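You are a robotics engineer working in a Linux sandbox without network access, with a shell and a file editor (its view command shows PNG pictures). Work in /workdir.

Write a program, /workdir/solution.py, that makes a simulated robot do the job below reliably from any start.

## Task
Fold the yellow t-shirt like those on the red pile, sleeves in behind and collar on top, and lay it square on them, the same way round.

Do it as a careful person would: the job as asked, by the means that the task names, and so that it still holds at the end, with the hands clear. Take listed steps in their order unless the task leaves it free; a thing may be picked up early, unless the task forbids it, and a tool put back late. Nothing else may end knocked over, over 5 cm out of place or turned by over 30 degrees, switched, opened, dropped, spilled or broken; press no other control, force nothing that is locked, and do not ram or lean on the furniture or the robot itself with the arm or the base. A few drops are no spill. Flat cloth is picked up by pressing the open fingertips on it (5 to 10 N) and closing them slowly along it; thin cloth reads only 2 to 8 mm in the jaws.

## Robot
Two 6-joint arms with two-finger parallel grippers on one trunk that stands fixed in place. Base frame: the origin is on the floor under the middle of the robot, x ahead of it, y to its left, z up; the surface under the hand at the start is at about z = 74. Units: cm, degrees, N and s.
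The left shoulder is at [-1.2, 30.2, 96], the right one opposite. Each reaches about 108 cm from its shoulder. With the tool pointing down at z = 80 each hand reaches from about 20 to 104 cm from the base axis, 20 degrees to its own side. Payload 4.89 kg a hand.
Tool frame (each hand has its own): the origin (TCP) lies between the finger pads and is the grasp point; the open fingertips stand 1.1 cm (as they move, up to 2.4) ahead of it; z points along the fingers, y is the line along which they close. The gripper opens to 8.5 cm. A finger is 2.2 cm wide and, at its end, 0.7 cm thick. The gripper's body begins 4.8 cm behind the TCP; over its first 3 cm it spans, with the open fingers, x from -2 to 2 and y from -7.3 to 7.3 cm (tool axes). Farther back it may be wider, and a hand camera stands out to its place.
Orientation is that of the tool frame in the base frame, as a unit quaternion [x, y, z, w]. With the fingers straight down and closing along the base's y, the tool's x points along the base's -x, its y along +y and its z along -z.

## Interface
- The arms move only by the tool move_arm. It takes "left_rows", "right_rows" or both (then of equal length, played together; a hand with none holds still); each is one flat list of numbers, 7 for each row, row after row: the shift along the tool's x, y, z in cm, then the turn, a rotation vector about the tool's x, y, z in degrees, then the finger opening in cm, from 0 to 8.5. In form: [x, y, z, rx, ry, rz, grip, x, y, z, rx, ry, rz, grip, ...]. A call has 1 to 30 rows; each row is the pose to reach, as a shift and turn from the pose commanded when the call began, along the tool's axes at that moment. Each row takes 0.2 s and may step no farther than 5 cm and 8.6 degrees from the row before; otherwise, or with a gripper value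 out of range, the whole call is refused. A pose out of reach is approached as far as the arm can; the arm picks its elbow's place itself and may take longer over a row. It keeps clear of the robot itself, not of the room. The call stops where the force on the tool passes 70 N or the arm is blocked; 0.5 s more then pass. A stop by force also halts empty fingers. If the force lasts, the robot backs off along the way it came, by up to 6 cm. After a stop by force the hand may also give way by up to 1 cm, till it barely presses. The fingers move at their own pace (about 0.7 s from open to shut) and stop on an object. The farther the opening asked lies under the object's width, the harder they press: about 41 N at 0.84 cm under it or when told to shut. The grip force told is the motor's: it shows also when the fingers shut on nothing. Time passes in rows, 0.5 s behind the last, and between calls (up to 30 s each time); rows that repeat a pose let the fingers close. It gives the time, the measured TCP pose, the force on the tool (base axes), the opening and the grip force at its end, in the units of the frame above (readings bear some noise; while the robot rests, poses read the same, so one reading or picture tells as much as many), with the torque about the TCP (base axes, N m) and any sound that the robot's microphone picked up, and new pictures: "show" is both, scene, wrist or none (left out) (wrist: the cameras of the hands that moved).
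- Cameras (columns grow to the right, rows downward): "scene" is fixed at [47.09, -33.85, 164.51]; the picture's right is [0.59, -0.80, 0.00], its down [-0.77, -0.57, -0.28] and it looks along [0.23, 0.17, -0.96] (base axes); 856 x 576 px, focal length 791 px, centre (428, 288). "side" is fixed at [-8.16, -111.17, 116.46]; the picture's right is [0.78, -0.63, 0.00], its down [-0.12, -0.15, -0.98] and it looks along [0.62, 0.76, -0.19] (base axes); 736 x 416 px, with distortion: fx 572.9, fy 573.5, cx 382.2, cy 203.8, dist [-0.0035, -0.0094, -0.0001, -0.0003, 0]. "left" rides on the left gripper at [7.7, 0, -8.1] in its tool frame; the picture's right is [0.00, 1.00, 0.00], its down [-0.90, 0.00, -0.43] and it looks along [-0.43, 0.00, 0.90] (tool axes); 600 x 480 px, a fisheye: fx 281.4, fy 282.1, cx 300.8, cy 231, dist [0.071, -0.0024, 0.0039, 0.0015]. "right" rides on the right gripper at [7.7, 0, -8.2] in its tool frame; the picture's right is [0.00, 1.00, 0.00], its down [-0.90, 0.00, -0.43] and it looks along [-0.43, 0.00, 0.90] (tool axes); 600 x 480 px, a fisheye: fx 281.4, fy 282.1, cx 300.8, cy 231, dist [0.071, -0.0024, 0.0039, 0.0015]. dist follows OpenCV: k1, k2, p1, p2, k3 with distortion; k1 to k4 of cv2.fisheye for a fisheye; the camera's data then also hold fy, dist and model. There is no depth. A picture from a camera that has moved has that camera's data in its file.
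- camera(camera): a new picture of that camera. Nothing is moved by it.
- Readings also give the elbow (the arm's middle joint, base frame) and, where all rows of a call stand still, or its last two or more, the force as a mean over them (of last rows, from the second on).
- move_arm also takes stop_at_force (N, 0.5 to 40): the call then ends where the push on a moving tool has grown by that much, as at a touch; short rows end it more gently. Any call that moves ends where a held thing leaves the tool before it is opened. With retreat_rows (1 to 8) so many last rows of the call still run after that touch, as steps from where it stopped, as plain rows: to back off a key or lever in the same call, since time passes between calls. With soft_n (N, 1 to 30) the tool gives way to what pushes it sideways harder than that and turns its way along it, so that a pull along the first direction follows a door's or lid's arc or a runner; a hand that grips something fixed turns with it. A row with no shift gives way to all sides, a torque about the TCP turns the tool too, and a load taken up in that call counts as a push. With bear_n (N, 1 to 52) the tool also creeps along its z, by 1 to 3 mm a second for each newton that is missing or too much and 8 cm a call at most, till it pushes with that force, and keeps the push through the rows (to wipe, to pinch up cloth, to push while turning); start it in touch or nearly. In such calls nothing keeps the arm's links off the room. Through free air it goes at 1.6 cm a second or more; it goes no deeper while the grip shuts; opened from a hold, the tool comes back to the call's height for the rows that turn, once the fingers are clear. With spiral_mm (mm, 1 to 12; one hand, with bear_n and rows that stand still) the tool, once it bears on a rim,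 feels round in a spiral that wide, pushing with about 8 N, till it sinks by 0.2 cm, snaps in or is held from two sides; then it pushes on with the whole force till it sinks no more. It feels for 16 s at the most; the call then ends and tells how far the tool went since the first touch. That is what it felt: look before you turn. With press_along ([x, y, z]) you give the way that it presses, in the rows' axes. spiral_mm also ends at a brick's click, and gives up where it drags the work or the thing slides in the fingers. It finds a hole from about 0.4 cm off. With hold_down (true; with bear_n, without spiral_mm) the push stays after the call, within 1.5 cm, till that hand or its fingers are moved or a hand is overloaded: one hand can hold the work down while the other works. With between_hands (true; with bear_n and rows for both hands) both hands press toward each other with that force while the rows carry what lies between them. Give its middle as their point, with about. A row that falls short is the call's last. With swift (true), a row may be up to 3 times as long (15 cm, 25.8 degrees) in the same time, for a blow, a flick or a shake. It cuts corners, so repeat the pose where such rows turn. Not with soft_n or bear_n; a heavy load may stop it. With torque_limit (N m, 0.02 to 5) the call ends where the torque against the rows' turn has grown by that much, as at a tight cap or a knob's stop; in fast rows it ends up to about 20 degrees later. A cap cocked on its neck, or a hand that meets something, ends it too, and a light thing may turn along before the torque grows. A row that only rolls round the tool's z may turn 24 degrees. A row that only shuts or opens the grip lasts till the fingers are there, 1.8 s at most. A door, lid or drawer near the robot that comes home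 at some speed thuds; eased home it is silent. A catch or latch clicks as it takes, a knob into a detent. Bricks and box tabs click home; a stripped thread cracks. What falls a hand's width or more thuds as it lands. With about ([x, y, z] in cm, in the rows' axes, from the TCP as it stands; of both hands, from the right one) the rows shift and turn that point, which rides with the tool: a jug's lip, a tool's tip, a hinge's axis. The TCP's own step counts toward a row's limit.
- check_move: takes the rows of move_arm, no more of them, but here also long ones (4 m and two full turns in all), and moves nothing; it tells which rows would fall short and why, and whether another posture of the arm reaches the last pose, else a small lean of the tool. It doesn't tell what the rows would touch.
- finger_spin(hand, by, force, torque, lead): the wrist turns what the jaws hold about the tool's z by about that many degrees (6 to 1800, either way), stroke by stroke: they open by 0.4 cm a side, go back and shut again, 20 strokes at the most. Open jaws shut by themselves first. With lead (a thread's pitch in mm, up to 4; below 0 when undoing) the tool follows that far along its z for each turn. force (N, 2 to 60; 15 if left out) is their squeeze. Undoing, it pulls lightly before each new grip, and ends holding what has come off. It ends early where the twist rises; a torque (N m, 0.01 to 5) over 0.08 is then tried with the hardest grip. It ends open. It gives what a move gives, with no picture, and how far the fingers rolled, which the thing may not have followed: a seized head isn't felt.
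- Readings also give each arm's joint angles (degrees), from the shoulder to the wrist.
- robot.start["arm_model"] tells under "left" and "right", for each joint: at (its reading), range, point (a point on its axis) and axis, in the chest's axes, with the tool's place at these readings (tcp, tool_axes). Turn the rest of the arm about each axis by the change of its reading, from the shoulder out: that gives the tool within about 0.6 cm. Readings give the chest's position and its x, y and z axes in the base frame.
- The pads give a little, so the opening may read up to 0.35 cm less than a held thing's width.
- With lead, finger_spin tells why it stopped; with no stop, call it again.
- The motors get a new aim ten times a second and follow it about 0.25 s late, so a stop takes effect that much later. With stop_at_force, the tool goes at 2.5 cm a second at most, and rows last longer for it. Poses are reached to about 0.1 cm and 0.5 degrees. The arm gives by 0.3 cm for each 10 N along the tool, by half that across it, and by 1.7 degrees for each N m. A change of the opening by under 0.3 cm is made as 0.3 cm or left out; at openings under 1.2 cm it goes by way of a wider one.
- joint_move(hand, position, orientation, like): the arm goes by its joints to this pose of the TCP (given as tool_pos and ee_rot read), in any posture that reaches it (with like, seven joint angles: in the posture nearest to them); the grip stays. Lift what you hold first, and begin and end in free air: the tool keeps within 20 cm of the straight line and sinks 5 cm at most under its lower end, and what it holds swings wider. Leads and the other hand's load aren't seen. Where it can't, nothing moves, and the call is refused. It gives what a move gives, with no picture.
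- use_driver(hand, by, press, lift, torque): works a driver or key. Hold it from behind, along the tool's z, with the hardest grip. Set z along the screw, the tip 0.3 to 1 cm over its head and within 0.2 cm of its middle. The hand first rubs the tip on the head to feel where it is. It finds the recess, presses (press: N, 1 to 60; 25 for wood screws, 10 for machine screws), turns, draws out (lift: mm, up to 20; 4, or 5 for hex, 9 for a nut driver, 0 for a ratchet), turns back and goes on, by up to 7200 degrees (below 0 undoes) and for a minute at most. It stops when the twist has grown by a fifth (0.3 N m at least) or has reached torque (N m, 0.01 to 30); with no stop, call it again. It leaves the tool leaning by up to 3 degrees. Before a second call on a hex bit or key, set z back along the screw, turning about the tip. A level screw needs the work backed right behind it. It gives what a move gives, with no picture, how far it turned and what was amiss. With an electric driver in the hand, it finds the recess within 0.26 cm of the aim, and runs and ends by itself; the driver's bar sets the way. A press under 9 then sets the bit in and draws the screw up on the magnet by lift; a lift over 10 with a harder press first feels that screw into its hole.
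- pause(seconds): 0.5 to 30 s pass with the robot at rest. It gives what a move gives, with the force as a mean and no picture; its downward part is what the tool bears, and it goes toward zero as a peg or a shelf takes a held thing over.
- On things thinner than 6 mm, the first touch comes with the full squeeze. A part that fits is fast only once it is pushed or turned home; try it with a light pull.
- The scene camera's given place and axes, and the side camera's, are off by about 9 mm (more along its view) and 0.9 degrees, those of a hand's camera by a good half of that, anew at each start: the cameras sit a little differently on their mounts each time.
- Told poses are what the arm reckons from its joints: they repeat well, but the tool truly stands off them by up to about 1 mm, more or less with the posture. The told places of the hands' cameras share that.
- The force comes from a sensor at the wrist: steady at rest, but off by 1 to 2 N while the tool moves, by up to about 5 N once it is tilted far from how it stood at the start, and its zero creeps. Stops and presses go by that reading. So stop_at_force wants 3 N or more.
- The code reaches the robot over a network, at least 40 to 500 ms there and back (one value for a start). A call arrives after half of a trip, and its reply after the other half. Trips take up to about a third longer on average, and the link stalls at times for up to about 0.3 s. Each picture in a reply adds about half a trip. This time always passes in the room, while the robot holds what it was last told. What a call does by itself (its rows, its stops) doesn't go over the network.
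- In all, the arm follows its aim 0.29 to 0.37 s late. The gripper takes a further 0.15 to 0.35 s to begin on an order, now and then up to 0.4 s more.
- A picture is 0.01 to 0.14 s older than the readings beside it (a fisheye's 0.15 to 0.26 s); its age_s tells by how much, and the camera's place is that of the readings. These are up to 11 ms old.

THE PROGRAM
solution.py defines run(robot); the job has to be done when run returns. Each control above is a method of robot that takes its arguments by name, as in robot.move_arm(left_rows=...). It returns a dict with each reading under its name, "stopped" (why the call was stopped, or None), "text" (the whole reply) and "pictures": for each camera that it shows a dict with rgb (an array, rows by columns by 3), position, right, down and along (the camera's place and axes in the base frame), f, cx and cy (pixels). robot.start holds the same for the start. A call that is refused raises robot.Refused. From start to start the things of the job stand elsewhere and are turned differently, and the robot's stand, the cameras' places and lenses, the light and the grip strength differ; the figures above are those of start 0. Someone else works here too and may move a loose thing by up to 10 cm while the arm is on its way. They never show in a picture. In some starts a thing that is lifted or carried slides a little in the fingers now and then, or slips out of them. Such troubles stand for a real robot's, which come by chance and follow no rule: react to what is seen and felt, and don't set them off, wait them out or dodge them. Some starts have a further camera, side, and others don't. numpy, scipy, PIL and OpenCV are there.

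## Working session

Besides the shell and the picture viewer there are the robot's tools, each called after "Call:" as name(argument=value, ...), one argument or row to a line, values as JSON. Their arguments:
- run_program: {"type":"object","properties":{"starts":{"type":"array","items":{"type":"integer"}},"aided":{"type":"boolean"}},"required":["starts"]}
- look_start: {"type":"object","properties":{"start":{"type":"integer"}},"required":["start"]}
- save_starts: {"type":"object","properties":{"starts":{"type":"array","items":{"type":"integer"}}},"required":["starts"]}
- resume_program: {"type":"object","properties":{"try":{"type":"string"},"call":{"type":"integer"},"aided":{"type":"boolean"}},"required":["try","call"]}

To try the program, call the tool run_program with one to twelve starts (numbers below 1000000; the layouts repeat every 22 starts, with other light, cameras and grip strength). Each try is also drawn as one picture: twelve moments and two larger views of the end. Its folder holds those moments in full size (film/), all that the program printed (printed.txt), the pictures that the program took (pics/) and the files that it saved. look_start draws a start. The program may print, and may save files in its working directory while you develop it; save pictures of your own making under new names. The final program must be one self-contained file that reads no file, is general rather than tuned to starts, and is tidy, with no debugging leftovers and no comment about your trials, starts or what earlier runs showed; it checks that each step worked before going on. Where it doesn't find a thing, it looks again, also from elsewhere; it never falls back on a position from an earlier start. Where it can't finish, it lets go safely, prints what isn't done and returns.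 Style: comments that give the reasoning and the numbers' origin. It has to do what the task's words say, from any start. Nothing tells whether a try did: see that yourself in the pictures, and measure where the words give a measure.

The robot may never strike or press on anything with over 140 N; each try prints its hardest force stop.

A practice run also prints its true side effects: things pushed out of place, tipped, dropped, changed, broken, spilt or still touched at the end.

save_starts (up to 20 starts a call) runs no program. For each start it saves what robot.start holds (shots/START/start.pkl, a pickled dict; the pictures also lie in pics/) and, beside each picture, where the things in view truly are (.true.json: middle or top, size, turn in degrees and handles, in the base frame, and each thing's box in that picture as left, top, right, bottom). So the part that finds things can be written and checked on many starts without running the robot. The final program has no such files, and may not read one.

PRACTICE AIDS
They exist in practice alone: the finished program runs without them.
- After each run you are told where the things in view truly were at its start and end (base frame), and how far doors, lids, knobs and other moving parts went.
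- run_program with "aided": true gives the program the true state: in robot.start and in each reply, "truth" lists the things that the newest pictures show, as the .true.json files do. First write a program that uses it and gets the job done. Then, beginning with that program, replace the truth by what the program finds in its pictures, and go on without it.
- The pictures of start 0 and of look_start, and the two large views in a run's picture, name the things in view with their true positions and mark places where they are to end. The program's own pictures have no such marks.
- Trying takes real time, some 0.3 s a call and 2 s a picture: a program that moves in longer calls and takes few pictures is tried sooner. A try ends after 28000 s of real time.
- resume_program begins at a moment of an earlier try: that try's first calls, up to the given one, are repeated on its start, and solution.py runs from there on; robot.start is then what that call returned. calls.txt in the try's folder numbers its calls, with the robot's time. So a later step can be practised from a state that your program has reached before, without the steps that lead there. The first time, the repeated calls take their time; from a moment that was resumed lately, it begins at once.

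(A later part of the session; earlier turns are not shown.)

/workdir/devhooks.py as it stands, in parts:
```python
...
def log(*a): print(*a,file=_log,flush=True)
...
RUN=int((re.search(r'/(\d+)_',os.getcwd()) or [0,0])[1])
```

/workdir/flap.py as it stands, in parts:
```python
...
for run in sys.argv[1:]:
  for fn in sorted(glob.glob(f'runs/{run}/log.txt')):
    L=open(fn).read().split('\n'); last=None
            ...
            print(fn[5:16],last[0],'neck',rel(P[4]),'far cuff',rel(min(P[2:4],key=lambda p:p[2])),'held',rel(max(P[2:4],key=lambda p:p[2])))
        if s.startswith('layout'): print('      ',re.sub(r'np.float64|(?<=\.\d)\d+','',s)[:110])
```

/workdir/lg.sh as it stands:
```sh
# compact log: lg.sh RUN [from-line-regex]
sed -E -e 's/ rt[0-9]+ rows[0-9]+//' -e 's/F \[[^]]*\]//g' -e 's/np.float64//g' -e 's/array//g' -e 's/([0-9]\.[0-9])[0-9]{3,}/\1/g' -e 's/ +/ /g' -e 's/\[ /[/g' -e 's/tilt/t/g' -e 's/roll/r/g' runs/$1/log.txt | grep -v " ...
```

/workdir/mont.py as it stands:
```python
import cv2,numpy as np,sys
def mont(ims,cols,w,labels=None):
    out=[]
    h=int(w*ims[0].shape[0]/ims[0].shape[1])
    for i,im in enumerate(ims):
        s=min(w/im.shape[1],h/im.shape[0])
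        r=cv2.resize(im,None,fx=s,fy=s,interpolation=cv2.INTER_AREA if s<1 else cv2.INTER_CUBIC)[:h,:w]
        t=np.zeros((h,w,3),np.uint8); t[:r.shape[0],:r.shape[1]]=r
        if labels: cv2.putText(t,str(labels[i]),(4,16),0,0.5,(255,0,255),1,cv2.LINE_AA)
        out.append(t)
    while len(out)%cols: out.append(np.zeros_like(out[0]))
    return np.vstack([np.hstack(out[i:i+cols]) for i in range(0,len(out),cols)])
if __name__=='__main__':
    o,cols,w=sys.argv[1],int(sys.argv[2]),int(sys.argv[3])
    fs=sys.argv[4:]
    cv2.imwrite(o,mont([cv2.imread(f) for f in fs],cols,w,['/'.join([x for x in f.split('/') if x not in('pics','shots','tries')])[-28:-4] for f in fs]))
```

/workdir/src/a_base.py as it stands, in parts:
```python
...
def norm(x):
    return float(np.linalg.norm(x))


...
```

```bash
cd /workdir && for s in 102 103; do echo == $s; sh lg.sh 048_start$s 230 | grep -v '^t[0-9]'; done
```

```text
== 102
 SHORT right [42.8 45.8 -0.6] [42.8 45.7 2.4] right joints allow a turn about the tool's z of: [150.0, -200.0] | stopped in row 10 (right hand): the force on the tool changed by as much as was asked; the commanded pose now lies on
table [89.2 1.7 74. ] camera [0.5 0.3] [([68.2, 33.8]), ([67.2, 33.2])]
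 SHORT right [67.7 33.5 3.4] [67.7 33.5 6.5] right joints allow a turn about the tool's z of: [160.0, -180.0] | stopped in row 10 (right hand): the force on the tool changed by as much as was asked; the commanded pose now lies on 
height -0.5 [67.9 33.5] [67.6 33.5]
pile 4.0 [67.7 33.5] 111.0 20.2 23.0
follow [460.5 441.9] [0.2 -0.5]
layout [18.2 -10.9] 64.7 4.7 {-1: (28.3), 1: (28.7)} {-1: (11.3), 1: (12.3)} False 349.56
follow [461.2 442.2] [0.2 -0.5]
 SHORT right [35.8 24. 1.4] [35.9 24. 4.5] right joints allow a turn about the tool's z of: [130.0, -210.0] | stopped in row 11 (right hand): the force on the tool changed by as much as was asked; the commanded pose now lies on th
trail [38.8 29.2] [-0.7 -0.7] 72.1 33.0
trail [34.1 9.9] [-0.1 -1. ] 84.9 50.8
third [(([35.6, 16.3]), 72, ([17.3, 15.6])), (([36. , 40.1]), 46, ([13.4, 39.1])), (([29.2, 48.9]), 54, ([5.3, 46.6])), (([16.5, 49.6]), 92, ([-7.4, 45.1])), (([2.2, -1. ]), 126, ([-12.6, -7.3]))]
 SHORT right [60.4 47.1 56.6] [60. 47.6 55.8] left joints allow a turn about the tool's z of: [190.0, -160.0] | right joints allow a turn about the tool's z of: [160.0, -180.0]
follow [460.7 444.4] [0.5 -0.5]
layout [25.3 3.8] 87.4 1.0 {-1: (2.1), 1: (2.8)} {-1: (25.6), 1: (24.2)} False 1584.76
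fold {'left': (([40.1, 4.9]), ([0., 1.])), 'right': (([49.5, 38.3]), ([0., 1.]))} {'left': (5.8), 'right': (12.4)} {'left': 0.0, 'right': (0.8)} 7.0
follow [460.2 442.1] [0.2 -0.5]
layout [31.8 2.9] 86.3 {-1: (2.3)} {-1: (25.8)} {'left': (9.3), 'right': (9.1)} {'left': (9.2), 'right': (9.8)}
fold {'left': (([17.1, 6.8]), ([-0.3, 1. ])), 'right': (([9.7, 39.5]), ([-0.6, 0.8]))} {'left': (5.1), 'right': (12.7)} {'left': 0.0, 'right': (0.1)} 0.0
follow [460.6 442.4] [0.5 -0.5]
strip [33.2 27.8] 83.9 17.7 44.6 1.0 -1.8
half {'left': (([24.7, 7.4]), ([1. , -0.1])), 'right': (([38.4, 7.4]), ([-1. , 0.1]))} [32. 16.9] {'left': (16.1), 'right': (14.6)}
pile 4.0 [67.8 33.5] 110.9 20.2 23.0
packet [33.6 5.8] 85.0 17.7 20.0 1.1 edge 0.5 5.1 14.8
follow [339.6 312.7] [0. -0.2]
final [-2.4 -0.7 -1. 0.9] -3.1 -0.0 -1.9 3.0
TROUBLE the shirt is on the pile, but not neat, for its size 
follow [126. 102.8] [-0.2 -0.5]
layout [77.6 1. ] 101.4 4.9 {-1: (24.7), 1: (24.4)} {-1: (8.8), 1: (14.9)} True 445.76
follow [127.9 104.9] [-0.2 -0.5]
 SHORT right [68.2 32.4 5.5] [68.2 32.4 7.7] right joints allow a turn about the tool's z of: [160.0, -180.0] | stopped in row 12 (right hand): the force on the tool changed by as much as was asked; the commanded pose now lies on 
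trail [44.6 28.9] [0.1 -1. ] 55.6 31.2
trail [26.9 23.2] [-1. -0.3] 81.8 43.6
trail [20.2 14.3] [-1. -0.3] 86.1 44.7
third [(([34. , 21.3]), 47, ([15.5, 15.3])), (([37.5, 44.8]), 72, ([14.9, 39.1])), (([26.8, 12.3]), 49, ([10. , 5.2])), (([27.2, 49.3]), 80, ([3.9, 41.8])), (([17.5, 48.7]), 72, ([-5.4, 39.5])), (([4.4, 3.2]), 101, ([-10.5, -7.7])
trail [21.5 27. ] [-0.8 -0.5] 73.3 44.5
trail [15.2 19. ] [-0.9 -0.5] 64.8 45.8
 SHORT left [36.9 7.5 44.6] [37.3 6.6 43.6] left joints allow a turn about the tool's z of: [170.0, -170.0] | right joints allow a turn about the tool's z of: [160.0, -180.0]
third [(([33.6, 16.1]), 79, ([16. , 10.1])), (([34.4, 33.1]), 65, ([13.9, 26.9])), (([22.7, 49.4]), 58, ([-0.5, 40.9])), (([12.3, 39.6]), 56, ([-9. , 29.5])), (([14. , 49.7]), 74, ([-9.1, 39.7])), (([11.1, 34.6]), 111, ([-9.3, 24.
trail [18.9 30. ] [-1. 0.1] 81.3 44.8
trail [26.5 11.3] [0.1 -1. ] 55.8 44.5
third [(([33.3, 31.2]), 77, ([13.2, 24.9])), (([25.2, 44.7]), 43, ([2.8, 36.8])), (([23.4, 49.3]), 58, ([0.3, 41. ])), (([17.8, 49.7]), 79, ([-5.3, 40.4])), (([7.4, 3.8]), 61, ([-7.6, -6.6])), (([0.3, 4.5]), 114, ([-14.6, -7.1]))]
trail [28.8 17.3] [-0.4 -0.9] 84.0 47.0
trail [26. 10.7] [-0.4 -0.9] 86.0 47.2
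third [(([38.3, 17. ]), 73, ([20.2, 13.1])), (([39.7, 49.4]), 72, ([16. , 45.3])), (([18.4, 49.7]), 66, ([-5. , 41.9])), (([2.4, 3.7]), 85, ([-12.8, -6.2]))]
TROUBLE no two corners of the shirt were found 
== 103
 SHORT right [48. 40.6 -0.6] [47.9 40.6 2.4] right joints allow a turn about the tool's z of: [160.0, -190.0] | stopped in row 10 (right hand): the force on the tool changed by as much as was asked; the commanded pose now lies on 
table [78. -1.4 74. ] camera [0.8 0.1] [([78.4, 32.8]), ([76.7, 32.6])]
 SHORT right [77.6 32.7 3.4] [77.5 32.6 6.5] right joints allow a turn about the tool's z of: [180.0, -160.0] | stopped in row 9 (right hand): the force on the tool changed by as much as was asked; the commanded pose now lies on t
height -0.1 [77.6 32.6] [77.6 32.7]
pile 4.1 [77.5 32.7] 79.3 20.3 23.0
follow [464.5 440.4] [0. -0.2]
layout [-1.4 -4.3] 49.9 5.3 {-1: (29.0), 1: (29.5)} {-1: (10.3), 1: (13.3)} False 345.6
tips [(([38.5, 23. , 2.6]), 99), (([10.4, 25.2, 0.9]), 90), (([26.6, 11.1, 0.7]), 79), (([23.4, 35.3, 0.6]), 75), (([31.6, 14. , 1.4]), 63)]
tips [(([38.5, 22.9, 2.6]), 100), (([26.6, 11.1, 0.7]), 79), (([23.4, 35.2, 0.7]), 73), (([31.6, 14.2, 1.6]), 61), (([16.4, 16.6, 0.5]), 49)]
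trail [35.7 23.9] [-0.1 -1. ] 54.2 38.3
trail [25. 11.9] [-0.8 -0.6] 50.3 38.9
third [(([28.5, 17.2]), 56, ([11. , 10.3])), (([26.5, 23.1]), 41, ([8. , 15.7])), (([28.8, 49.9]), 93, ([5.6, 42.5])), (([18.3, 49.6]), 89, ([-4.7, 40.4])), (([8.3, 3.1]), 40, ([-6.4, -7.1])), (([9.9, 27.1]), 90, ([-9. , 16.8])), 
trail [33.4 19.5] [-0.7 -0.7] 84.4 42.9
trail [31.5 6.9] [-0.4 -0.9] 89.1 44.0
third [(([35.2, 17.4]), 63, ([17.6, 11.8])), (([37. , 49.9]), 74, ([13.7, 44.1])), (([24.4, 50. ]), 49, ([1.2, 42. ])), (([12.1, 10.3]), 92, ([-3.9, 0.7])), (([16.3, 50.4]), 77, ([-6.8, 40.9])), (([10.7, 34.1]), 55, ([-9.5, 23.9])
trail [20.6 27.3] [-0.8 -0.5] 35.5 45.0
trail [30.5 12.5] [-0.2 -1. ] 52.6 41.5
third [(([37.7, 44.9]), 85, ([15.2, 39.1])), (([27.6, 11.4]), 62, ([11.1, 4.3])), (([27.9, 51.9]), 134, ([4.3, 44.3])), (([16.8, 50.4]), 104, ([-6.3, 40.9])), (([4.6, 4. ]), 68, ([-10.3, -6.9])), (([1.1, 5.9]), 102, ([-14. , -5.6]
trail [25.6 19.2] [-0.8 -0.6] 80.4 47.2
trail [21.7 13.5] [-0.7 -0.7] 86.3 47.5
third [(([36.3, 19.4]), 73, ([17.8, 15.3])), (([32.6, 44.1]), 51, ([9.9, 39.1])), (([25.7, 50. ]), 65, ([2.1, 43.7])), (([16.5, 50.4]), 102, ([-7. , 42.4])), (([0.6, 2.7]), 114, ([-14.4, -7.3]))]
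trail [37.9 12.1] [-0.4 -0.9] 79.8 47.7
third [(([37.2, 20.3]), 74, ([18.6, 16.7])), (([34.8, 43.3]), 45, ([12.2, 39. ])), (([29. , 18.7]), 67, ([10.8, 13.7])), (([27.7, 52.2]), 143, ([3.7, 46.5])), (([24.1, 50. ]), 38, ([0.5, 43.7])), (([18.3, 49.5]), 90, ([-5.1, 42.2]
TROUBLE no two corners of the shirt were found 
follow [465. 441.2] [0. -0.5]
layout [24.1 5.8] 90.8 7.5 {-1: (6.4), 1: (13.6)} {-1: (10.6), 1: (13.3)} False 828.64
tips [(([20.5, 9.3, -1. ]), 81), (([37.1, 20.1, 0.2]), 75), (([19.3, 55.9, 0.2]), 75), (([12.6, 8.5, -1. ]), 72), (([29.2, 18.4, -0.4]), 64)]
trail [22.4 17.3] [-0.9 -0.4] 96.0 50.8
trail [20.6 14.2] [-0.9 -0.4] 92.3 50.9
third [(([35.4, 17.9]), 57, ([16.7, 17.5])), (([39.1, 42.4]), 82, ([16.1, 42.3])), (([27.9, 9.6]), 44, ([10.7, 7.9])), (([24.4, 50.1]), 101, ([0.2, 47.3])), (([18.6, 49.3]), 73, ([-5.4, 45.4])), (([6.4, -2.3]), 52, ([-8.4, -7.5]))
follow [465.1 440.8] [0. -0.2]
layout [24.8 2.8] 96.9 4.0 {-1: (10.0), 1: (9.6)} {-1: (17.1), 1: (29.3)} True 1397.88
tips [(([7.4, 8. , -1. ]), 109), (([25. , 50.1, -0.6]), 71), (([14.6, 10.4, -1. ]), 65), (([50.2, 39.2, -0.6]), 54)]
 SHORT right [9.4 9.4 2. ] [9.5 9.5 6.9] right hand out of reach, approached as far as the arm can: row 5 (row 5: the arm would meet the other arm; short by 1.4 cm and 0.0 degrees) | right joints allow a turn about the tool's z of
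TROUBLE the shirt slipped from the right hand 
follow [467.1 442.1] [0. -0.2]
layout [24.8 3. ] 97.1 4.1 {-1: (9.9), 1: (9.6)} {-1: (17.2), 1: (29.4)} True 1400.48
tips [(([7.1, 8.1, -1. ]), 108), (([25. , 50. , -0.1]), 73), (([14.8, 10.6, -1. ]), 67), (([50.3, 39.2, -0.7]), 56)]
 SHORT right [9. 9.5 2. ] [8.9 9.5 7.6] right hand out of reach, approached as far as the arm can: row 5 (row 5: the arm would meet the other arm; short by 0.4 cm and 0.0 degrees) | right joints allow a turn about the tool's z of:
TROUBLE the shirt slipped from the right hand 
follow [465.6 440.8] [0. -0.2]
layout [24.8 2.9] 97.2 4.0 {-1: (10.0), 1: (9.6)} {-1: (17.1), 1: (29.4)} True 1399.52
tips [(([7.2, 8. , -1. ]), 107), (([25.2, 49.5, 0.7]), 70), (([14.6, 10.5, -1. ]), 65), (([49.8, 39. , 0.4]), 56)]
 SHORT right [9.4 9.5 2. ] [9.4 9.4 7.8] right hand out of reach, approached as far as the arm can: row 4 (row 4: the arm would meet the other arm; short by 0.6 cm and 0.0 degrees) | right joints allow a turn about the tool's z of
TROUBLE the shirt slipped from the right hand 
follow [467. 441.6] [0. -0.2]
layout [24.8 2.9] 96.8 4.0 {-1: (9.9), 1: (9.6)} {-1: (17.2), 1: (29.3)} True 1401.12
tips [(([7.5, 8.1, -1. ]), 108), (([25.1, 50.3, -1. ]), 72), (([15.1, 10.6, -1. ]), 65), (([50.6, 39.4, -1. ]), 56)]
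 SHORT right [9.4 9.5 2. ] [9.4 9.5 8.2] right hand out of reach, approached as far as the arm can: row 4 (row 4: the arm would meet the other arm; short by 1.0 cm and 0.0 degrees) | right joints allow a turn about the tool's z of
TROUBLE the shirt slipped from the right hand 
follow [467.6 441.5] [0.2 -0.2]
layout [25. 2.9] 97.2 4.1 {-1: (10.0), 1: (9.6)} {-1: (17.1), 1: (29.3)} True 1398.48
tips [(([7.3, 8.1, -1. ]), 107), (([25. , 50.1, -0.5]), 73), (([14.8, 10.6, -1. ]), 68), (([50.3, 39.3, -0.8]), 56)]
 SHORT right [9.4 9.4 2. ] [9.3 9.4 8. ] right hand out of reach, approached as far as the arm can: row 4 (row 4: the arm would meet the other arm; short by 0.9 cm and 0.0 degrees) | right joints allow a turn about the tool's z of
TROUBLE the shirt slipped from the right hand 
follow [466.2 441. ] [0. -0.2]
layout [24.9 2.9] 97.1 4.0 {-1: (10.0), 1: (9.6)} {-1: (17.1), 1: (29.3)} True 1397.6
tips [(([7.3, 8.1, -1. ]), 107), (([25., 50., -0.]), 75), (([14.9, 10.7, -1. ]), 67), (([50.3, 39.7, -1. ]), 53)]
 SHORT right [9.4 9.4 2. ] [9.4 9.4 8.3] right hand out of reach, approached as far as the arm can: row 4 (row 4: the arm would meet the other arm; short by 1.2 cm and 0.0 degrees) | right joints allow a turn about the tool's z of
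TROUBLE the shirt slipped from the right hand 
```

```bash
cd /workdir && cat tv.py; ls runs/048_start101 | head -80; grep -n -B3 -A1 -E '^(trail|third)' runs/048_start101/log.txt | cut -c1-200 | head -60
```

```text
"""tv.py COLS W RUN:i,j : saved top views, cropped to the yellow"""
import sys,cv2,numpy as np,glob
from mont import mont
ims=[];lab=[];c=int(sys.argv[1]);w=int(sys.argv[2])
for a in sys.argv[3:]:
    run,idx=a.split(':'); fs=sorted(glob.glob(f'runs/{run}/top*.png'))
    for i in idx.split(','):
        try: f=fs[int(i)]
        except IndexError: continue
        im=cv2.imread(f); b,g,r=[im[...,k].astype(float)+2 for k in range(3)]
        m=cv2.morphologyEx(((b/g<0.5)&(r/g<1.8)&(g>40)).astype(np.uint8),cv2.MORPH_OPEN,np.ones((7,7)))
        if m.any():
            ys,xs=np.nonzero(m); s=int(max(np.ptp(ys),np.ptp(xs))*0.5*1.3)+5; cy,cx=(ys.min()+ys.max())//2,(xs.min()+xs.max())//2
            im=cv2.getRectSubPix(im,(2*s,2*s),(float(cx),float(cy)))
        ims.append(cv2.resize(im,(w,w),interpolation=cv2.INTER_CUBIC)); lab.append(run.replace('_start','s')+' '+f[-6:-4])
cv2.imwrite('v/a.png',mont(ims,min(c,len(ims)),w,lab))
calls.txt
film
film.png
frame.npz
log.txt
pics
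printed.txt
solution.py
state.pkl
top01.png
top02.png
top03.png
top04.png
top05.png
top06.png
top07.png
top08.png
top09.png
top10.png
top11.png
top12.png
top13.png
top14.png
top15.png
top16.png
top17.png
top18.png
top19.png
top20.png
top21.png
top22.png
top23.png
top24.png
top25.png
top26.png
top27.png
top28.png
top29.png
top30.png
top31.png
top32.png
top33.png
top34.png
top35.png
top36.png
top37.png
top38.png
top39.png
top40.png
top41.png
top42.png
top43.png
top44.png
51-   truth [24.3  4.  60.1] [29.9  7.8 46.3] [22.7 11.9 20.3] [26.8  6.4 25.6] [20.1  2.7 20.7] 0.09 139.0
52-t75.4 rt323 rows23 l [29.9  5.5 24.1] tilt5 roll-5 w8.52 F [-0.6 -0.8  0.1] r [53.4 54.4 14.9] tilt0 roll-12 w0.45 F [-0.2 -0.9 -0.8] 
53-   truth [55.1 54.  12.9] [57.4 52.5  0.2] [36.3 33.7  0.1] [41.8 32.5  0.1] [32.1 27.6  1.3] 0.26 90.8
54:trail [27.  30.9] [-0.8 -0.7] 63.40766931322384 38.35440445391473
55-t83.0 rt436 rows30 l [ 35.9 -26.1  25.9] tilt0 roll-1 w8.52 F [-0.4 -0.1  0.2] r [24.   3.5 47.5] tilt0 roll5 w0.45 F [ 0.5  0.1 -0.7] 
56-   truth [24.9  4.1 43.5] [27.9  5.8 29.7] [21.2  7.8  3.6] [26.2  6.5  9.8] [19.8  0.3  4.5] 0.09 123.3
57-t87.6 rt544 rows18 l [30.1  5.5 24.2] tilt5 roll-5 w8.52 F [-0.4 -0.8  0.4] r [45.3 41.3 15. ] tilt0 roll-20 w0.39 F [ 0.1 -0.8 -0.4] 
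58-   truth [47.3 41.2 12.5] [49.4 38.4  0.2] [26.5 15.6  0.1] [34.6 18.9  0.1] [23.5 14.2  1.5] 0.28 90.9
59:trail [17.6 17.1] [-0.9 -0.5] 81.21955453891599 39.73810762536643
60-t92.6 rt587 rows13 l [18.8 17.9  1. ] tilt24 roll-6 w0.33 F [ 1.  -2.8 13.8] r [45.4 41.3 15. ] tilt0 roll-20 w0.39 F [-0.6 -0.9 -0.4] 
--
65-   truth [24.4 48.8  0.5] [26.6 52.4  0.5] [31.6 19.8  0.1] [25.  14.7  0.7] [17.   6.3  9.4] 0.32 89.5
66-t104.8 rt727 rows11 l [16.1  8.9 14.2] tilt11 roll-13 w0.33 F [-0.9 -0.7  0.2] r [44.1 26.  33.9] tilt0 roll-26 w8.52 F [-0.1  0.3 -0.5] 
67-   truth [24.4 48.8  0.5] [26.6 52.4  0.5] [31.6 19.8  0.1] [25.  14.7  0.7] [17.   6.3  9.4] 0.32 89.5
68:third [(array([32.5, 20.7]), 60, array([14.1, 14.4])), (array([27.5, 27.4]), 41, array([ 8. , 20.2])), (array([26. , 49.9]), 103, array([ 2.6, 42.1])), (array([17.5, 50.4]), 96, array([-5.8, 41.1])
69-t106.7 rt746 rows3 l [18.1 12.   4.2] tilt12 roll-11 w0.33 F [-1.1 -1.2  1.7] r [44.1 26.  33.9] tilt0 roll-26 w8.52 F [ 0.1 -0.2  0. ] 
--
78-   truth [20.8 11.9  9.6] [30.3  6.1 27.1] [23.8  3.4 61.9] [23.8  0.1 13.3] [13.4  3.5 38.6] 0.09 138.1
79-t133.0 rt988 rows23 l [30.1  5.5 24.2] tilt5 roll-5 w8.52 F [-0.  -0.4  0.3] r [53.  54.6 15. ] tilt0 roll-12 w0.39 F [-0.6 -0.6 -0.2] 
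80-   truth [28.3 21.1  0.2] [39.1 35.6  0.7] [53.1 54.4 14.3] [34.9 16.   0.5] [36.5 43.2  2.7] 0.35 90.4
81:trail [36.3 15.3] [-0.4 -0.9] 76.18658696141264 45.28949483032382
82-t142.2 rt1149 rows13 l [36.8 16.4  0.5] tilt24 roll-26 w0.36 F [ 0.6 -1.7  7.9] r [53.  54.6 15. ] tilt0 roll-12 w0.39 F [-0.1 -0.6 -0.2] 
--
87-   truth [36.1 14.9  0.2] [39.  48.   0.9] [22.8 53.6  2.3] [15.8  8.  14.1] [10.7 31.   0.2] 0.55 90.1
88-t153.9 rt1369 rows11 l [16.   9.1 14.3] tilt12 roll-13 w0.36 F [-0.9 -0.7  0.2] r [44.1 26.1 34. ] tilt0 roll-26 w8.52 F [ 0.5  0.2 -0.6] 
89-   truth [36.1 14.9  0.2] [39.  48.   0.9] [22.8 53.6  2.3] [15.8  8.  14.1] [10.7 31.   0.2] 0.55 90.1
90:third [(array([35.6, 14.9]), 72, array([18.4,  9.1])), (array([38.9, 48.4]), 74, array([15.8, 42.7])), (array([16.1, 14.5]), 38, array([-0.8,  5.4])), (array([11.9,  9.6]), 56, array([-4.1, -0.2]))
91-t155.9 rt1406 rows3 l [17.9 12.1  4.2] tilt12 roll-11 w0.36 F [-0.4 -0.8  0.6] r [44.1 26.1 34. ] tilt0 roll-26 w8.52 F [ 0.2 -0.5 -0.3] 
--
100-   truth [25.   3.1 63.1] [26.9 -3.2 33.5] [16.2 11.   9.5] [24.7  6.5 26.2] [23.5  5.4 14.3] 0.1 137.9
101-t181.9 rt1738 rows23 l [30.   5.5 24.2] tilt6 roll-5 w8.49 F [-0.4 -0.8  0.1] r [53.2 54.5 15.1] tilt0 roll-12 w0.39 F [-0.2 -0.8 -0.5] 
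102-   truth [53.2 53.4 16. ] [49.3 40.2  0.4] [21.8 23.9  0.5] [38.8 33.7  0.1] [32.9 21.7  0.5] 0.35 90.7
103:trail [29.7 17. ] [ 0.1 -1. ] 91.45550388337486 46.79970660207191
104-t188.7 rt1830 rows13 l [29.6 18.2  0.6] tilt24 roll1 w0.45 F [-2.1 -1.4  7.7] r [53.2 54.5 15.1] tilt0 roll-12 w0.39 F [-0.3 -1.  -0.5] 
--
109-   truth [25.4 53.3  0.2] [30.3 37.2  0.4] [12.1 10.4  6.4] [33.6 31.1  0.1] [19.3  9.2  4.6] 0.35 90.2
110-t200.7 rt1934 rows11 l [16.2  8.1 14.1] tilt8 roll-12 w0.45 F [-0.6 -0.8  0.5] r [43.9 26.  34.1] tilt0 roll-27 w8.52 F [-0.6  0.1 -0.1] 
111-   truth [25.4 53.3  0.2] [30.3 37.2  0.4] [12.3 10.2  6.3] [33.6 31.1  0.1] [19.3  9.2  4.6] 0.35 90.2
112:third [(array([33.7, 32.1]), 81, array([13. , 26.7])), (array([31. , 37.1]), 59, array([ 9.5, 31.2])), (array([22.4,  9.9]), 44, array([5.8, 2.9])), (array([21.6, 48.5]), 63, array([-1.7, 40.7])),
113-t202.6 rt1952 rows3 l [18.2 11.   4.2] tilt8 roll-11 w0.45 F [-0.4 -1.1  1. ] r [43.9 26.  34.1] tilt0 roll-27 w8.52 F [-0.6  0.  -0.2] 
--
122-   truth [26.7 -0.8 27.4] [19.9 14.7 11.1] [20.9 -2.3 13.5] [23.9  3.5 63.3] [24.6  0.8 37.3] 0.13 138.5
123-t230.1 rt2130 rows23 l [29.9  5.4 24. ] tilt5 roll-5 w8.52 F [-0.2 -0.8  0. ] r [53.5 54.5 15. ] tilt0 roll-12 w0.39 F [ 0.1 -0.  -0.4] 
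124-   truth [45.6 29.7  0.9] [32.  29.7  0.1] [28.4 18.   1. ] [53.4 54.8 15.7] [48.4 35.4  1.9] 0.31 90.9
125:trail [27.7 18.1] [-0.2 -1. ] 73.9968527420874 47.07780460828848
126-t239.0 rt2181 rows31 l [ 36. -26.  26.] tilt0 roll-1 w8.52 F [-0.1  0.2  0.1] r [24.   3.5 56.1] tilt6 roll6 w0.39 F [ 0.6  0.2 -1.4] 
127-   truth [27.7 -2.5 20.5] [22.  11.5  3.9] [19.5 -3.1  6.5] [23.9  3.6 56.8] [25.  -0.4 30.6] 0.12 132.0
128-t244.0 rt2223 rows20 l [30.2  5.5 24. ] tilt5 roll-5 w8.52 F [-0.4 -0.5  0. ] r [50.1 48.5 14.9] tilt0 roll-15 w0.39 F [-0.3 -1.  -0.6] 
129-   truth [43.6 26.5  0.9] [27.8 22.8  0.2] [26.8 10.2  0.9] [50.  48.9 15.5] [45.1 29.9  1.1] 0.32 90.7
130:trail [26.2 10.4] [-0.3 -1. ] 68.04385378356099 47.36231410683439
131-t252.9 rt2272 rows12 l [26.5 11.5  0.2] tilt9 roll-22 w0.39 F [ 0.5 -2.4  7.7] r [50.1 48.5 14.9] tilt0 roll-15 w0.39 F [-0.6 -0.5 -0.2] 
--
136-   truth [39.1 49.8  0.2] [36.1 17.6  0.3] [16.3  6.5 15. ] [23.8 54.8  0.8] [23.4 28.8  1.7] 0.46 89.7
137-t264.8 rt2340 rows11 l [16.   7.4 14.2] tilt9 roll-12 w0.39 F [-0.  -0.6  0.9] r [44. 26. 34.] tilt0 roll-26 w8.49 F [-0.6 -0.1 -0.4] 
138-   truth [39.1 49.8  0.2] [36.1 17.6  0.3] [16.3  6.5 15. ] [23.8 54.8  0.8] [23.4 28.8  1.7] 0.46 89.7
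139:third [(array([35.6, 16.3]), 55, array([17.8, 12.2])), (array([38.6, 49.5]), 77, array([15. , 45.4])), (array([18.1, 50.1]), 99, array([-5.3, 42.4])), (array([5. , 2.9]), 70, array([-10. ,  -6.3])
140-t266.8 rt2352 rows3 l [18.  10.4  4.1] tilt8 roll-11 w0.39 F [-0.3 -0.7  0.3] r [44. 26. 34.] tilt0 roll-26 w8.49 F [ 0.3 -0.1 -0.4] 
--
149-   truth [27.2 -3.7 34.8] [24.1  3.6 62. ] [26.2 -1.9 25.9] [22.7 12.9 10.9] [25.   3.1 16.8] 0.13 137.7
150-t292.8 rt2466 rows23 l [30.1  5.5 24.2] tilt6 roll-5 w8.52 F [-0.2 -0.4  0. ] r [53.1 54.5 14.8] tilt0 roll-12 w0.33 F [-0.  -0.3 -0.5] 
```

```bash
cd /workdir && cat > idn.py <<'EOF'
"""idn.py RUN : which part of the shirt is held / trails at each step"""
import sys,re,numpy as np
names=['hemA','hemB','cufC','cufD','neck']
def arr(s): return [np.array([float(x) for x in m.split()]) for m in re.findall(r'\[([^\[\]]*)\]',s)]
for run in sys.argv[1:]:
    print('==',run); T=None; L=R=None; t=0
    def near(p,n=2):
        if T is None: return '?'
        d=[np.linalg.norm(q[:len(p)]-p) for q in T]; o=np.argsort(d)[:n]
        return ' '.join('%s%.0f'%(names[i],d[i]) for i in o)
    for l in open(f'runs/{run}/log.txt'):
        if l.startswith('   truth'): T=arr(l)
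        elif re.match(r't\d',l):
            a=arr(l); L,R=a[0],a[2]; t=l.split()[0]; w=re.findall(r' w([\d.-]+)',l)
        elif l.startswith('trail'):
            a=arr(l); print(t,'trail R=',near(R),'| tip',a[0],near(a[0]),'| len',l.split()[-1][:4],'w',w[1])
        elif l.startswith('third'):
            a=[np.array([float(x) for x in m.split(',')]) for m in re.findall(r'array\(\[([^\]]*)\]',l)]
            print(t,'   third L=',near(L),'|',[(near(a[i],1),tuple(a[i+1].round().astype(int).tolist())) for i in range(0,len(a),2) if a[i+1][0]>6])
        elif l.startswith(('layout','TROUBLE')): print(t,re.sub(r'np.float64|(?<=\.\d)\d+','',l)[:130].strip())
EOF
python3 idn.py 048_start100 048_start101 048_start102 048_start103
```

```text
== 048_start100
t44.0 layout [ 28.7 -20.3] 78.6 3.4 {-1: (27.2), 1: (29.8)} {-1: (13.1), 1: (10.1)} False 346.0
t76.5 trail R= cufC15 neck15 | tip [45.9 36.6] cufD1 hemA5 | len 24.7 w 0.33
t100.8 trail R= cufD0 hemA3 | tip [31.2 26.2] cufC1 neck20 | len 38.9 w 0.40
t112.9 trail R= cufD1 hemA4 | tip [23.5 14.3] cufC4 neck20 | len 38.2 w 0.40
t129.8    third L= cufC6 neck18 | [('hemB4', (13, 24)), ('hemA1', (7, 40))]
t154.7 trail R= hemB3 hemA21 | tip [19.4 26.7] cufD6 neck19 | len 46.3 w 0.36
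t168.6 trail R= hemB3 hemA23 | tip [13.3 24. ] cufD5 neck21 | len 46.0 w 0.36
t198.8 trail R= cufD6 neck17 | tip [42.6 17.3] cufC1 hemA5 | len 41.3 w 0.36
t212.2 trail R= cufD6 neck17 | tip [33.6  7.6] cufC1 hemA5 | len 41.3 w 0.36
t230.5    third L= cufC1 hemB25 | [('hemA1', (20, 39)), ('hemB0', (19, 7))]
t258.7 trail R= hemB2 hemA25 | tip [20.6 20.9] cufD7 neck14 | len 49.2 w 0.40
t272.7 trail R= hemB2 hemA27 | tip [17.6 16.9] cufD7 neck16 | len 49.5 w 0.36
t289.7    third L= cufD7 neck17 | [('neck5', (12, 9)), ('hemA2', (12, 33))]
t305.9 TROUBLE the shirt slipped from the right hand
t321.6 layout [ 18.9 -14.6] 61.9 4.8 {-1: (21.3), 1: (29.0)} {-1: (12.1), 1: (11.1)} False 395.0
t349.1 trail R= hemB11 cufC18 | tip [41.  39.3] hemA1 neck7 | len 24.7 w 0.20
t381.2 trail R= hemA1 hemB24 | tip [22.4 21.1] cufC5 neck10 | len 47.9 w 0.33
t395.0 trail R= hemA1 hemB23 | tip [20.  14.5] cufC5 neck10 | len 48.3 w 0.33
t412.4    third L= cufC3 neck17 | [('cufD1', (15, 35)), ('neck7', (10, 12))]
t443.6 trail R= cufD0 neck25 | tip [30.2  8.7] hemB1 cufC13 | len 53.2 w 0.36
t464.4    third L= hemB1 hemA28 | [('cufC1', (21, 16)), ('neck6', (15, 39)), ('cufC9', (12, 14))]
t489.0 layout [26.4  3.2] 89.7 2.0 {-1: (1.7), 1: (2.2)} {-1: (24.8), 1: (23.4)} False 1573.0
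t513.5 layout [25.1  4.8] 92.1 0.5 {-1: (0.8), 1: (1.4)} {-1: (21.0), 1: (25.7)} True 1646.0
== 048_start101
t44.0 layout [13.6 -7.5] 58.2 5.1 {-1: (28.5), 1: (28.6)} {-1: (11.1), 1: (12.8)} False 348.1
t75.4 trail R= hemA3 hemB15 | tip [27.  30.9] neck6 cufC10 | len 38.3 w 0.45
t87.6 trail R= hemA3 hemB16 | tip [17.6 17.1] neck7 cufC9 | len 39.7 w 0.39
t104.8    third L= neck6 cufD17 | [('cufC1', (14, 14)), ('cufC9', (8, 20))]
t133.0 trail R= cufC1 neck24 | tip [36.3 15.3] cufD2 hemA10 | len 45.2 w 0.39
t153.9    third L= cufD1 hemA25 | [('hemA0', (18, 9)), ('hemB0', (16, 43))]
t181.9 trail R= hemA1 hemB21 | tip [29.7 17. ] neck6 cufC10 | len 46.7 w 0.39
t200.7    third L= cufC9 neck10 | [('cufD1', (13, 27)), ('hemB1', (10, 31))]
t230.1 trail R= cufD1 neck24 | tip [27.7 18.1] cufC1 hemB12 | len 47.0 w 0.39
t244.0 trail R= cufD1 neck24 | tip [26.2 10.4] cufC1 hemB13 | len 47.3 w 0.39
t264.8    third L= cufC1 neck26 | [('hemB1', (18, 12)), ('hemA1', (15, 45))]
t292.8 trail R= hemB1 hemA22 | tip [25.6 20.7] neck5 cufD9 | len 46.0 w 0.33
t306.6 trail R= hemB1 hemA20 | tip [13.  21.6] cufD12 neck14 | len 47.3 w 0.27
t314.4 TROUBLE no two corners of the shirt were found
t320.5 layout [20.7  2.9] 74.8 5.5 {-1: (12.9), 1: (15.0)} {-1: (5.7), 1: (17.2)} False 665.0
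t347.4 trail R= hemB3 hemA20 | tip [34.1 18.1] cufD1 neck7 | len 44.0 w 0.39
t361.4 trail R= hemB3 hemA21 | tip [26.8  9.2] cufD1 neck6 | len 45.3 w 0.36
t383.5    third L= cufD2 neck11 | [('cufC4', (11, 17))]
t411.8 trail R= cufC1 neck23 | tip [25.1 21.3] cufD1 hemA5 | len 46.0 w 0.33
t425.6 trail R= cufC1 neck23 | tip [20.5 15. ] cufD1 hemA4 | len 46.1 w 0.33
t442.3    third L= cufD1 neck25 | [('hemA1', (21, 13)), ('hemB1', (11, 46))]
t470.3 trail R= hemA1 cufD28 | tip [20.8 24.6] cufC5 neck14 | len 46.6 w 0.33
t484.3 trail R= hemA0 cufD28 | tip [16.  17.5] cufC6 neck14 | len 47.8 w 0.33
t501.6    third L= cufC6 neck16 | [('cufD1', (13, 32)), ('neck6', (12, 7))]
t532.4 trail R= cufD0 neck22 | tip [23.6 18.3] hemB0 cufC17 | len 49.3 w 0.33
t546.6 trail R= cufD0 neck22 | tip [19.5 11.5] hemB0 cufC17 | len 52.4 w 0.33
t563.5    third L= hemB1 hemA26 | [('cufC1', (19, 14)), ('neck5', (12, 37)), ('cufC10', (10, 12))]
== 048_start102
t44.6 layout [ 18.2 -10.9] 64.7 4.7 {-1: (28.3), 1: (28.7)} {-1: (11.3), 1: (12.3)} False 349.5
t76.2 trail R= hemB20 cufC22 | tip [38.8 29.2] cufD0 hemA9 | len 33.0 w 0.36
t107.8 trail R= cufD1 neck22 | tip [34.1  9.9] hemB2 cufC13 | len 50.8 w 0.40
t128.5    third L= hemB1 hemA24 | [('cufC1', (17, 16)), ('neck6', (13, 39))]
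t153.4 layout [25.3  3.8] 87.4 1.0 {-1: (2.1), 1: (2.8)} {-1: (25.6), 1: (24.2)} False 1584.7
t175.6 layout [31.8  2.9] 86.3 {-1: (2.3)} {-1: (25.8)} {'left': (9.3), 'right': (9.1)} {'left': (9.2), 'right': (9.8)}
t266.3 TROUBLE the shirt is on the pile, but not neat, for its size
t272.9 layout [77.6  1. ] 101.4 4.9 {-1: (24.7), 1: (24.4)} {-1: (8.8), 1: (14.9)} True 445.7
t318.6 trail R= cufD6 neck9 | tip [44.6 28.9] hemB4 hemA4 | len 31.2 w 0.43
t344.3 trail R= hemA3 hemB19 | tip [26.9 23.2] cufC1 neck12 | len 43.6 w 0.32
t358.3 trail R= hemA2 hemB20 | tip [20.2 14.3] cufC1 neck10 | len 44.7 w 0.32
t375.3    third L= cufC1 neck21 | [('neck6', (16, 15)), ('cufD1', (15, 39)), ('neck6', (10, 5))]
t403.7 trail R= neck3 cufD19 | tip [21.5 27. ] hemB0 hemA14 | len 44.5 w 0.36
t417.7 trail R= neck3 cufD19 | tip [15.2 19. ] hemB1 hemA16 | len 45.8 w 0.36
t435.0    third L= hemB1 hemA21 | [('hemA5', (16, 10)), ('cufC1', (14, 27))]
t463.1 trail R= hemA3 hemB22 | tip [18.9 30. ] cufC1 neck19 | len 44.8 w 0.43
t477.0 trail R= hemA2 hemB23 | tip [26.5 11.3] neck6 cufC15 | len 44.5 w 0.40
t494.7    third L= neck10 cufC13 | [('cufD1', (13, 25))]
t520.4 trail R= cufD1 neck23 | tip [28.8 17.3] cufC0 hemB6 | len 47.0 w 0.36
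t534.6 trail R= cufD1 hemA23 | tip [26.  10.7] cufC0 hemB5 | len 47.2 w 0.36
t553.2    third L= cufC1 neck27 | [('hemB0', (20, 13)), ('hemA0', (16, 45))]
t557.7 TROUBLE no two corners of the shirt were found
== 048_start103
t41.4 layout [-1.4 -4.3] 49.9 5.3 {-1: (29.0), 1: (29.5)} {-1: (10.3), 1: (13.3)} False 345.6
t71.2 trail R= hemA3 hemB16 | tip [35.7 23.9] neck1 cufC10 | len 38.3 w 0.48
t82.9 trail R= hemA4 hemB16 | tip [25.  11.9] neck3 cufC7 | len 38.9 w 0.44
t102.5    third L= neck2 cufD16 | [('cufC3', (11, 10)), ('cufC7', (8, 16))]
t126.1 trail R= cufC2 neck23 | tip [33.4 19.5] cufD1 hemA12 | len 42.9 w 0.33
t139.0 trail R= cufC2 neck23 | tip [31.5  6.9] cufD0 hemA14 | len 44.0 w 0.29
t154.1    third L= cufD2 neck25 | [('hemA1', (18, 12)), ('hemB1', (14, 44))]
t178.5 trail R= hemA1 hemB21 | tip [20.6 27.3] cufC2 cufD17 | len 45.0 w 0.48
t191.8 trail R= hemA1 hemB18 | tip [30.5 12.5] neck2 cufD9 | len 41.5 w 0.48
t211.1    third L= neck1 cufC18 | [('hemB2', (15, 39)), ('cufC0', (11, 4))]
t233.8 trail R= cufC0 neck22 | tip [25.6 19.2] hemA2 cufD9 | len 47.2 w 0.40
t246.8 trail R= cufC0 neck23 | tip [21.7 13.5] hemA1 cufD8 | len 47.5 w 0.35
t262.8    third L= hemA2 hemB26 | [('cufD1', (18, 15)), ('neck5', (10, 39))]
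t286.6 trail R= cufD1 neck21 | tip [37.9 12.1] hemB0 hemA16 | len 47.7 w 0.35
t307.1    third L= hemB1 hemA20 | [('cufC1', (19, 17)), ('neck6', (12, 39)), ('cufC8', (11, 14))]
t311.4 TROUBLE no two corners of the shirt were found
t317.4 layout [24.1  5.8] 90.8 7.5 {-1: (6.4), 1: (13.6)} {-1: (10.6), 1: (13.3)} False 828.6
t341.6 trail R= hemB1 cufC27 | tip [22.4 17.3] cufD1 neck16 | len 50.8 w 0.35
t355.1 trail R= hemB0 cufC26 | tip [20.6 14.2] cufD1 neck18 | len 50.9 w 0.35
t370.9    third L= cufD1 neck23 | [('neck5', (17, 18)), ('cufC1', (16, 42)), ('neck6', (11, 8))]
t393.9 layout [24.8  2.8] 96.9 4.0 {-1: (10.0), 1: (9.6)} {-1: (17.1), 1: (29.3)} True 1397.8
t411.8 TROUBLE the shirt slipped from the right hand
t417.7 layout [24.8  3. ] 97.1 4.1 {-1: (9.9), 1: (9.6)} {-1: (17.2), 1: (29.4)} True 1400.4
t437.4 TROUBLE the shirt slipped from the right hand
t443.1 layout [24.8  2.9] 97.2 4.0 {-1: (10.0), 1: (9.6)} {-1: (17.1), 1: (29.4)} True 1399.5
t461.1 TROUBLE the shirt slipped from the right hand
t467.5 layout [24.8  2.9] 96.8 4.0 {-1: (9.9), 1: (9.6)} {-1: (17.2), 1: (29.3)} True 1401.1
t485.9 TROUBLE the shirt slipped from the right hand
t491.8 layout [25.   2.9] 97.2 4.1 {-1: (10.0), 1: (9.6)} {-1: (17.1), 1: (29.3)} True 1398.4
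t510.2 TROUBLE the shirt slipped from the right hand
t515.9 layout [24.9  2.9] 97.1 4.0 {-1: (10.0), 1: (9.6)} {-1: (17.1), 1: (29.3)} True 1397.6
t534.2 TROUBLE the shirt slipped from the right hand
```

```bash
cd /workdir && ls runs/048_start102/top*.png | wc -l; python3 tv.py 4 400 048_start102:8,9,10,11,12,13,14,15,16,17,18,19; grep -n -A6 'SHORT right \[9.4 9.4 2' runs/048_start103/log.txt | head -20 | cut -c1-420
```

```text
43
231:   SHORT right [9.4 9.4 2. ] [9.5 9.5 6.9] right hand out of reach, approached as far as the arm can: row 5 (row 5: the arm would meet the other arm; short by 1.4 cm and 0.0 degrees) | right joints allow a turn about the tool's z of: [90.0, -250.0]
232-   truth [36.9 18.7  0.2] [47.8 38.9  0.2] [23.3 47.8  0.1] [9.7 8.6 2.1] [ 5.5 36.8  0.8] 0.76 78.1
233-t411.8 rt3204 rows29 l [ 36. -26.  26.] tilt0 roll2 w8.51 F [-1.  -0.8  0.3] r [23.8  3.4 63. ] tilt8 roll8 w0.00 F [ 1.5  0.2 -0.3] 
234-   truth [36.9 18.7  0.2] [47.8 38.9  0.2] [23.3 47.8  0.1] [9.7 8.6 2.1] [ 5.5 36.8  0.8] 0.76 78.1
235-TROUBLE the shirt slipped from the right hand 
236-t414.7 rt3207 rows5 l [ 35.9 -26.   34. ] tilt0 roll1 w2.55 F [-0.7 -0.3 -0.2] r [23.9  3.4 71.4] tilt24 roll7 w2.49 F [ 1.6 -0.3  0.7] 
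237-   truth [36.9 18.7  0.2] [47.8 38.9  0.2] [23.3 47.8  0.1] [9.7 8.6 2.1] [ 5.5 36.8  0.8] 0.76 78.1
--
307:   SHORT right [9.4 9.4 2. ] [9.3 9.4 8. ] right hand out of reach, approached as far as the arm can: row 4 (row 4: the arm would meet the other arm; short by 0.9 cm and 0.0 degrees) | right joints allow a turn about the tool's z of: [90.0, 0.0]
308-   truth [36.9 18.7  0.2] [47.8 38.9  0.2] [23.3 47.8  0.1] [9.7 8.6 2.1] [ 5.5 36.8  0.8] 0.76 78.1
309-t510.2 rt3355 rows29 l [ 36. -26.  26.] tilt0 roll2 w8.47 F [-0.6 -0.5  0.6] r [24.1  3.6 63. ] tilt8 roll8 w0.00 F [2.  0.3 0.3] 
310-   truth [36.9 18.7  0.2] [47.8 38.9  0.2] [23.3 47.8  0.1] [9.7 8.6 2.1] [ 5.5 36.8  0.8] 0.76 78.1
311-TROUBLE the shirt slipped from the right hand 
312-t512.9 rt3358 rows5 l [ 35.9 -26.   34. ] tilt0 roll2 w2.49 F [-0.6 -0.4 -0.1] r [24.1  3.6 71.4] tilt24 roll8 w2.49 F [ 2.1 -0.2  0.6] 
313-   truth [36.9 18.7  0.2] [47.8 38.9  0.2] [23.3 47.8  0.1] [9.7 8.6 2.1] [ 5.5 36.8  0.8] 0.76 78.1
--
326:   SHORT right [9.4 9.4 2. ] [9.4 9.4 8.3] right hand out of reach, approached as far as the arm can: row 4 (row 4: the arm would meet the other arm; short by 1.2 cm and 0.0 degrees) | right joints allow a turn about the tool's z of: [90.0, -250.0]
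327-   truth [36.9 18.7  0.2] [47.8 38.9  0.2] [23.3 47.8  0.1] [9.7 8.6 2.1] [ 5.5 36.8  0.8] 0.76 78.1
328-t534.2 rt3393 rows29 l [ 36. -26.  26.] tilt0 roll2 w8.51 F [-0.8 -0.5  0. ] r [23.8  3.4 63. ] tilt9 roll8 w0.00 F [ 1.6 -0.1  0.5] 
329-   truth [36.9 18.7  0.2] [47.8 38.9  0.2] [23.3 47.8  0.1] [9.7 8.6 2.1] [ 5.5 36.8  0.8] 0.76 78.1
```

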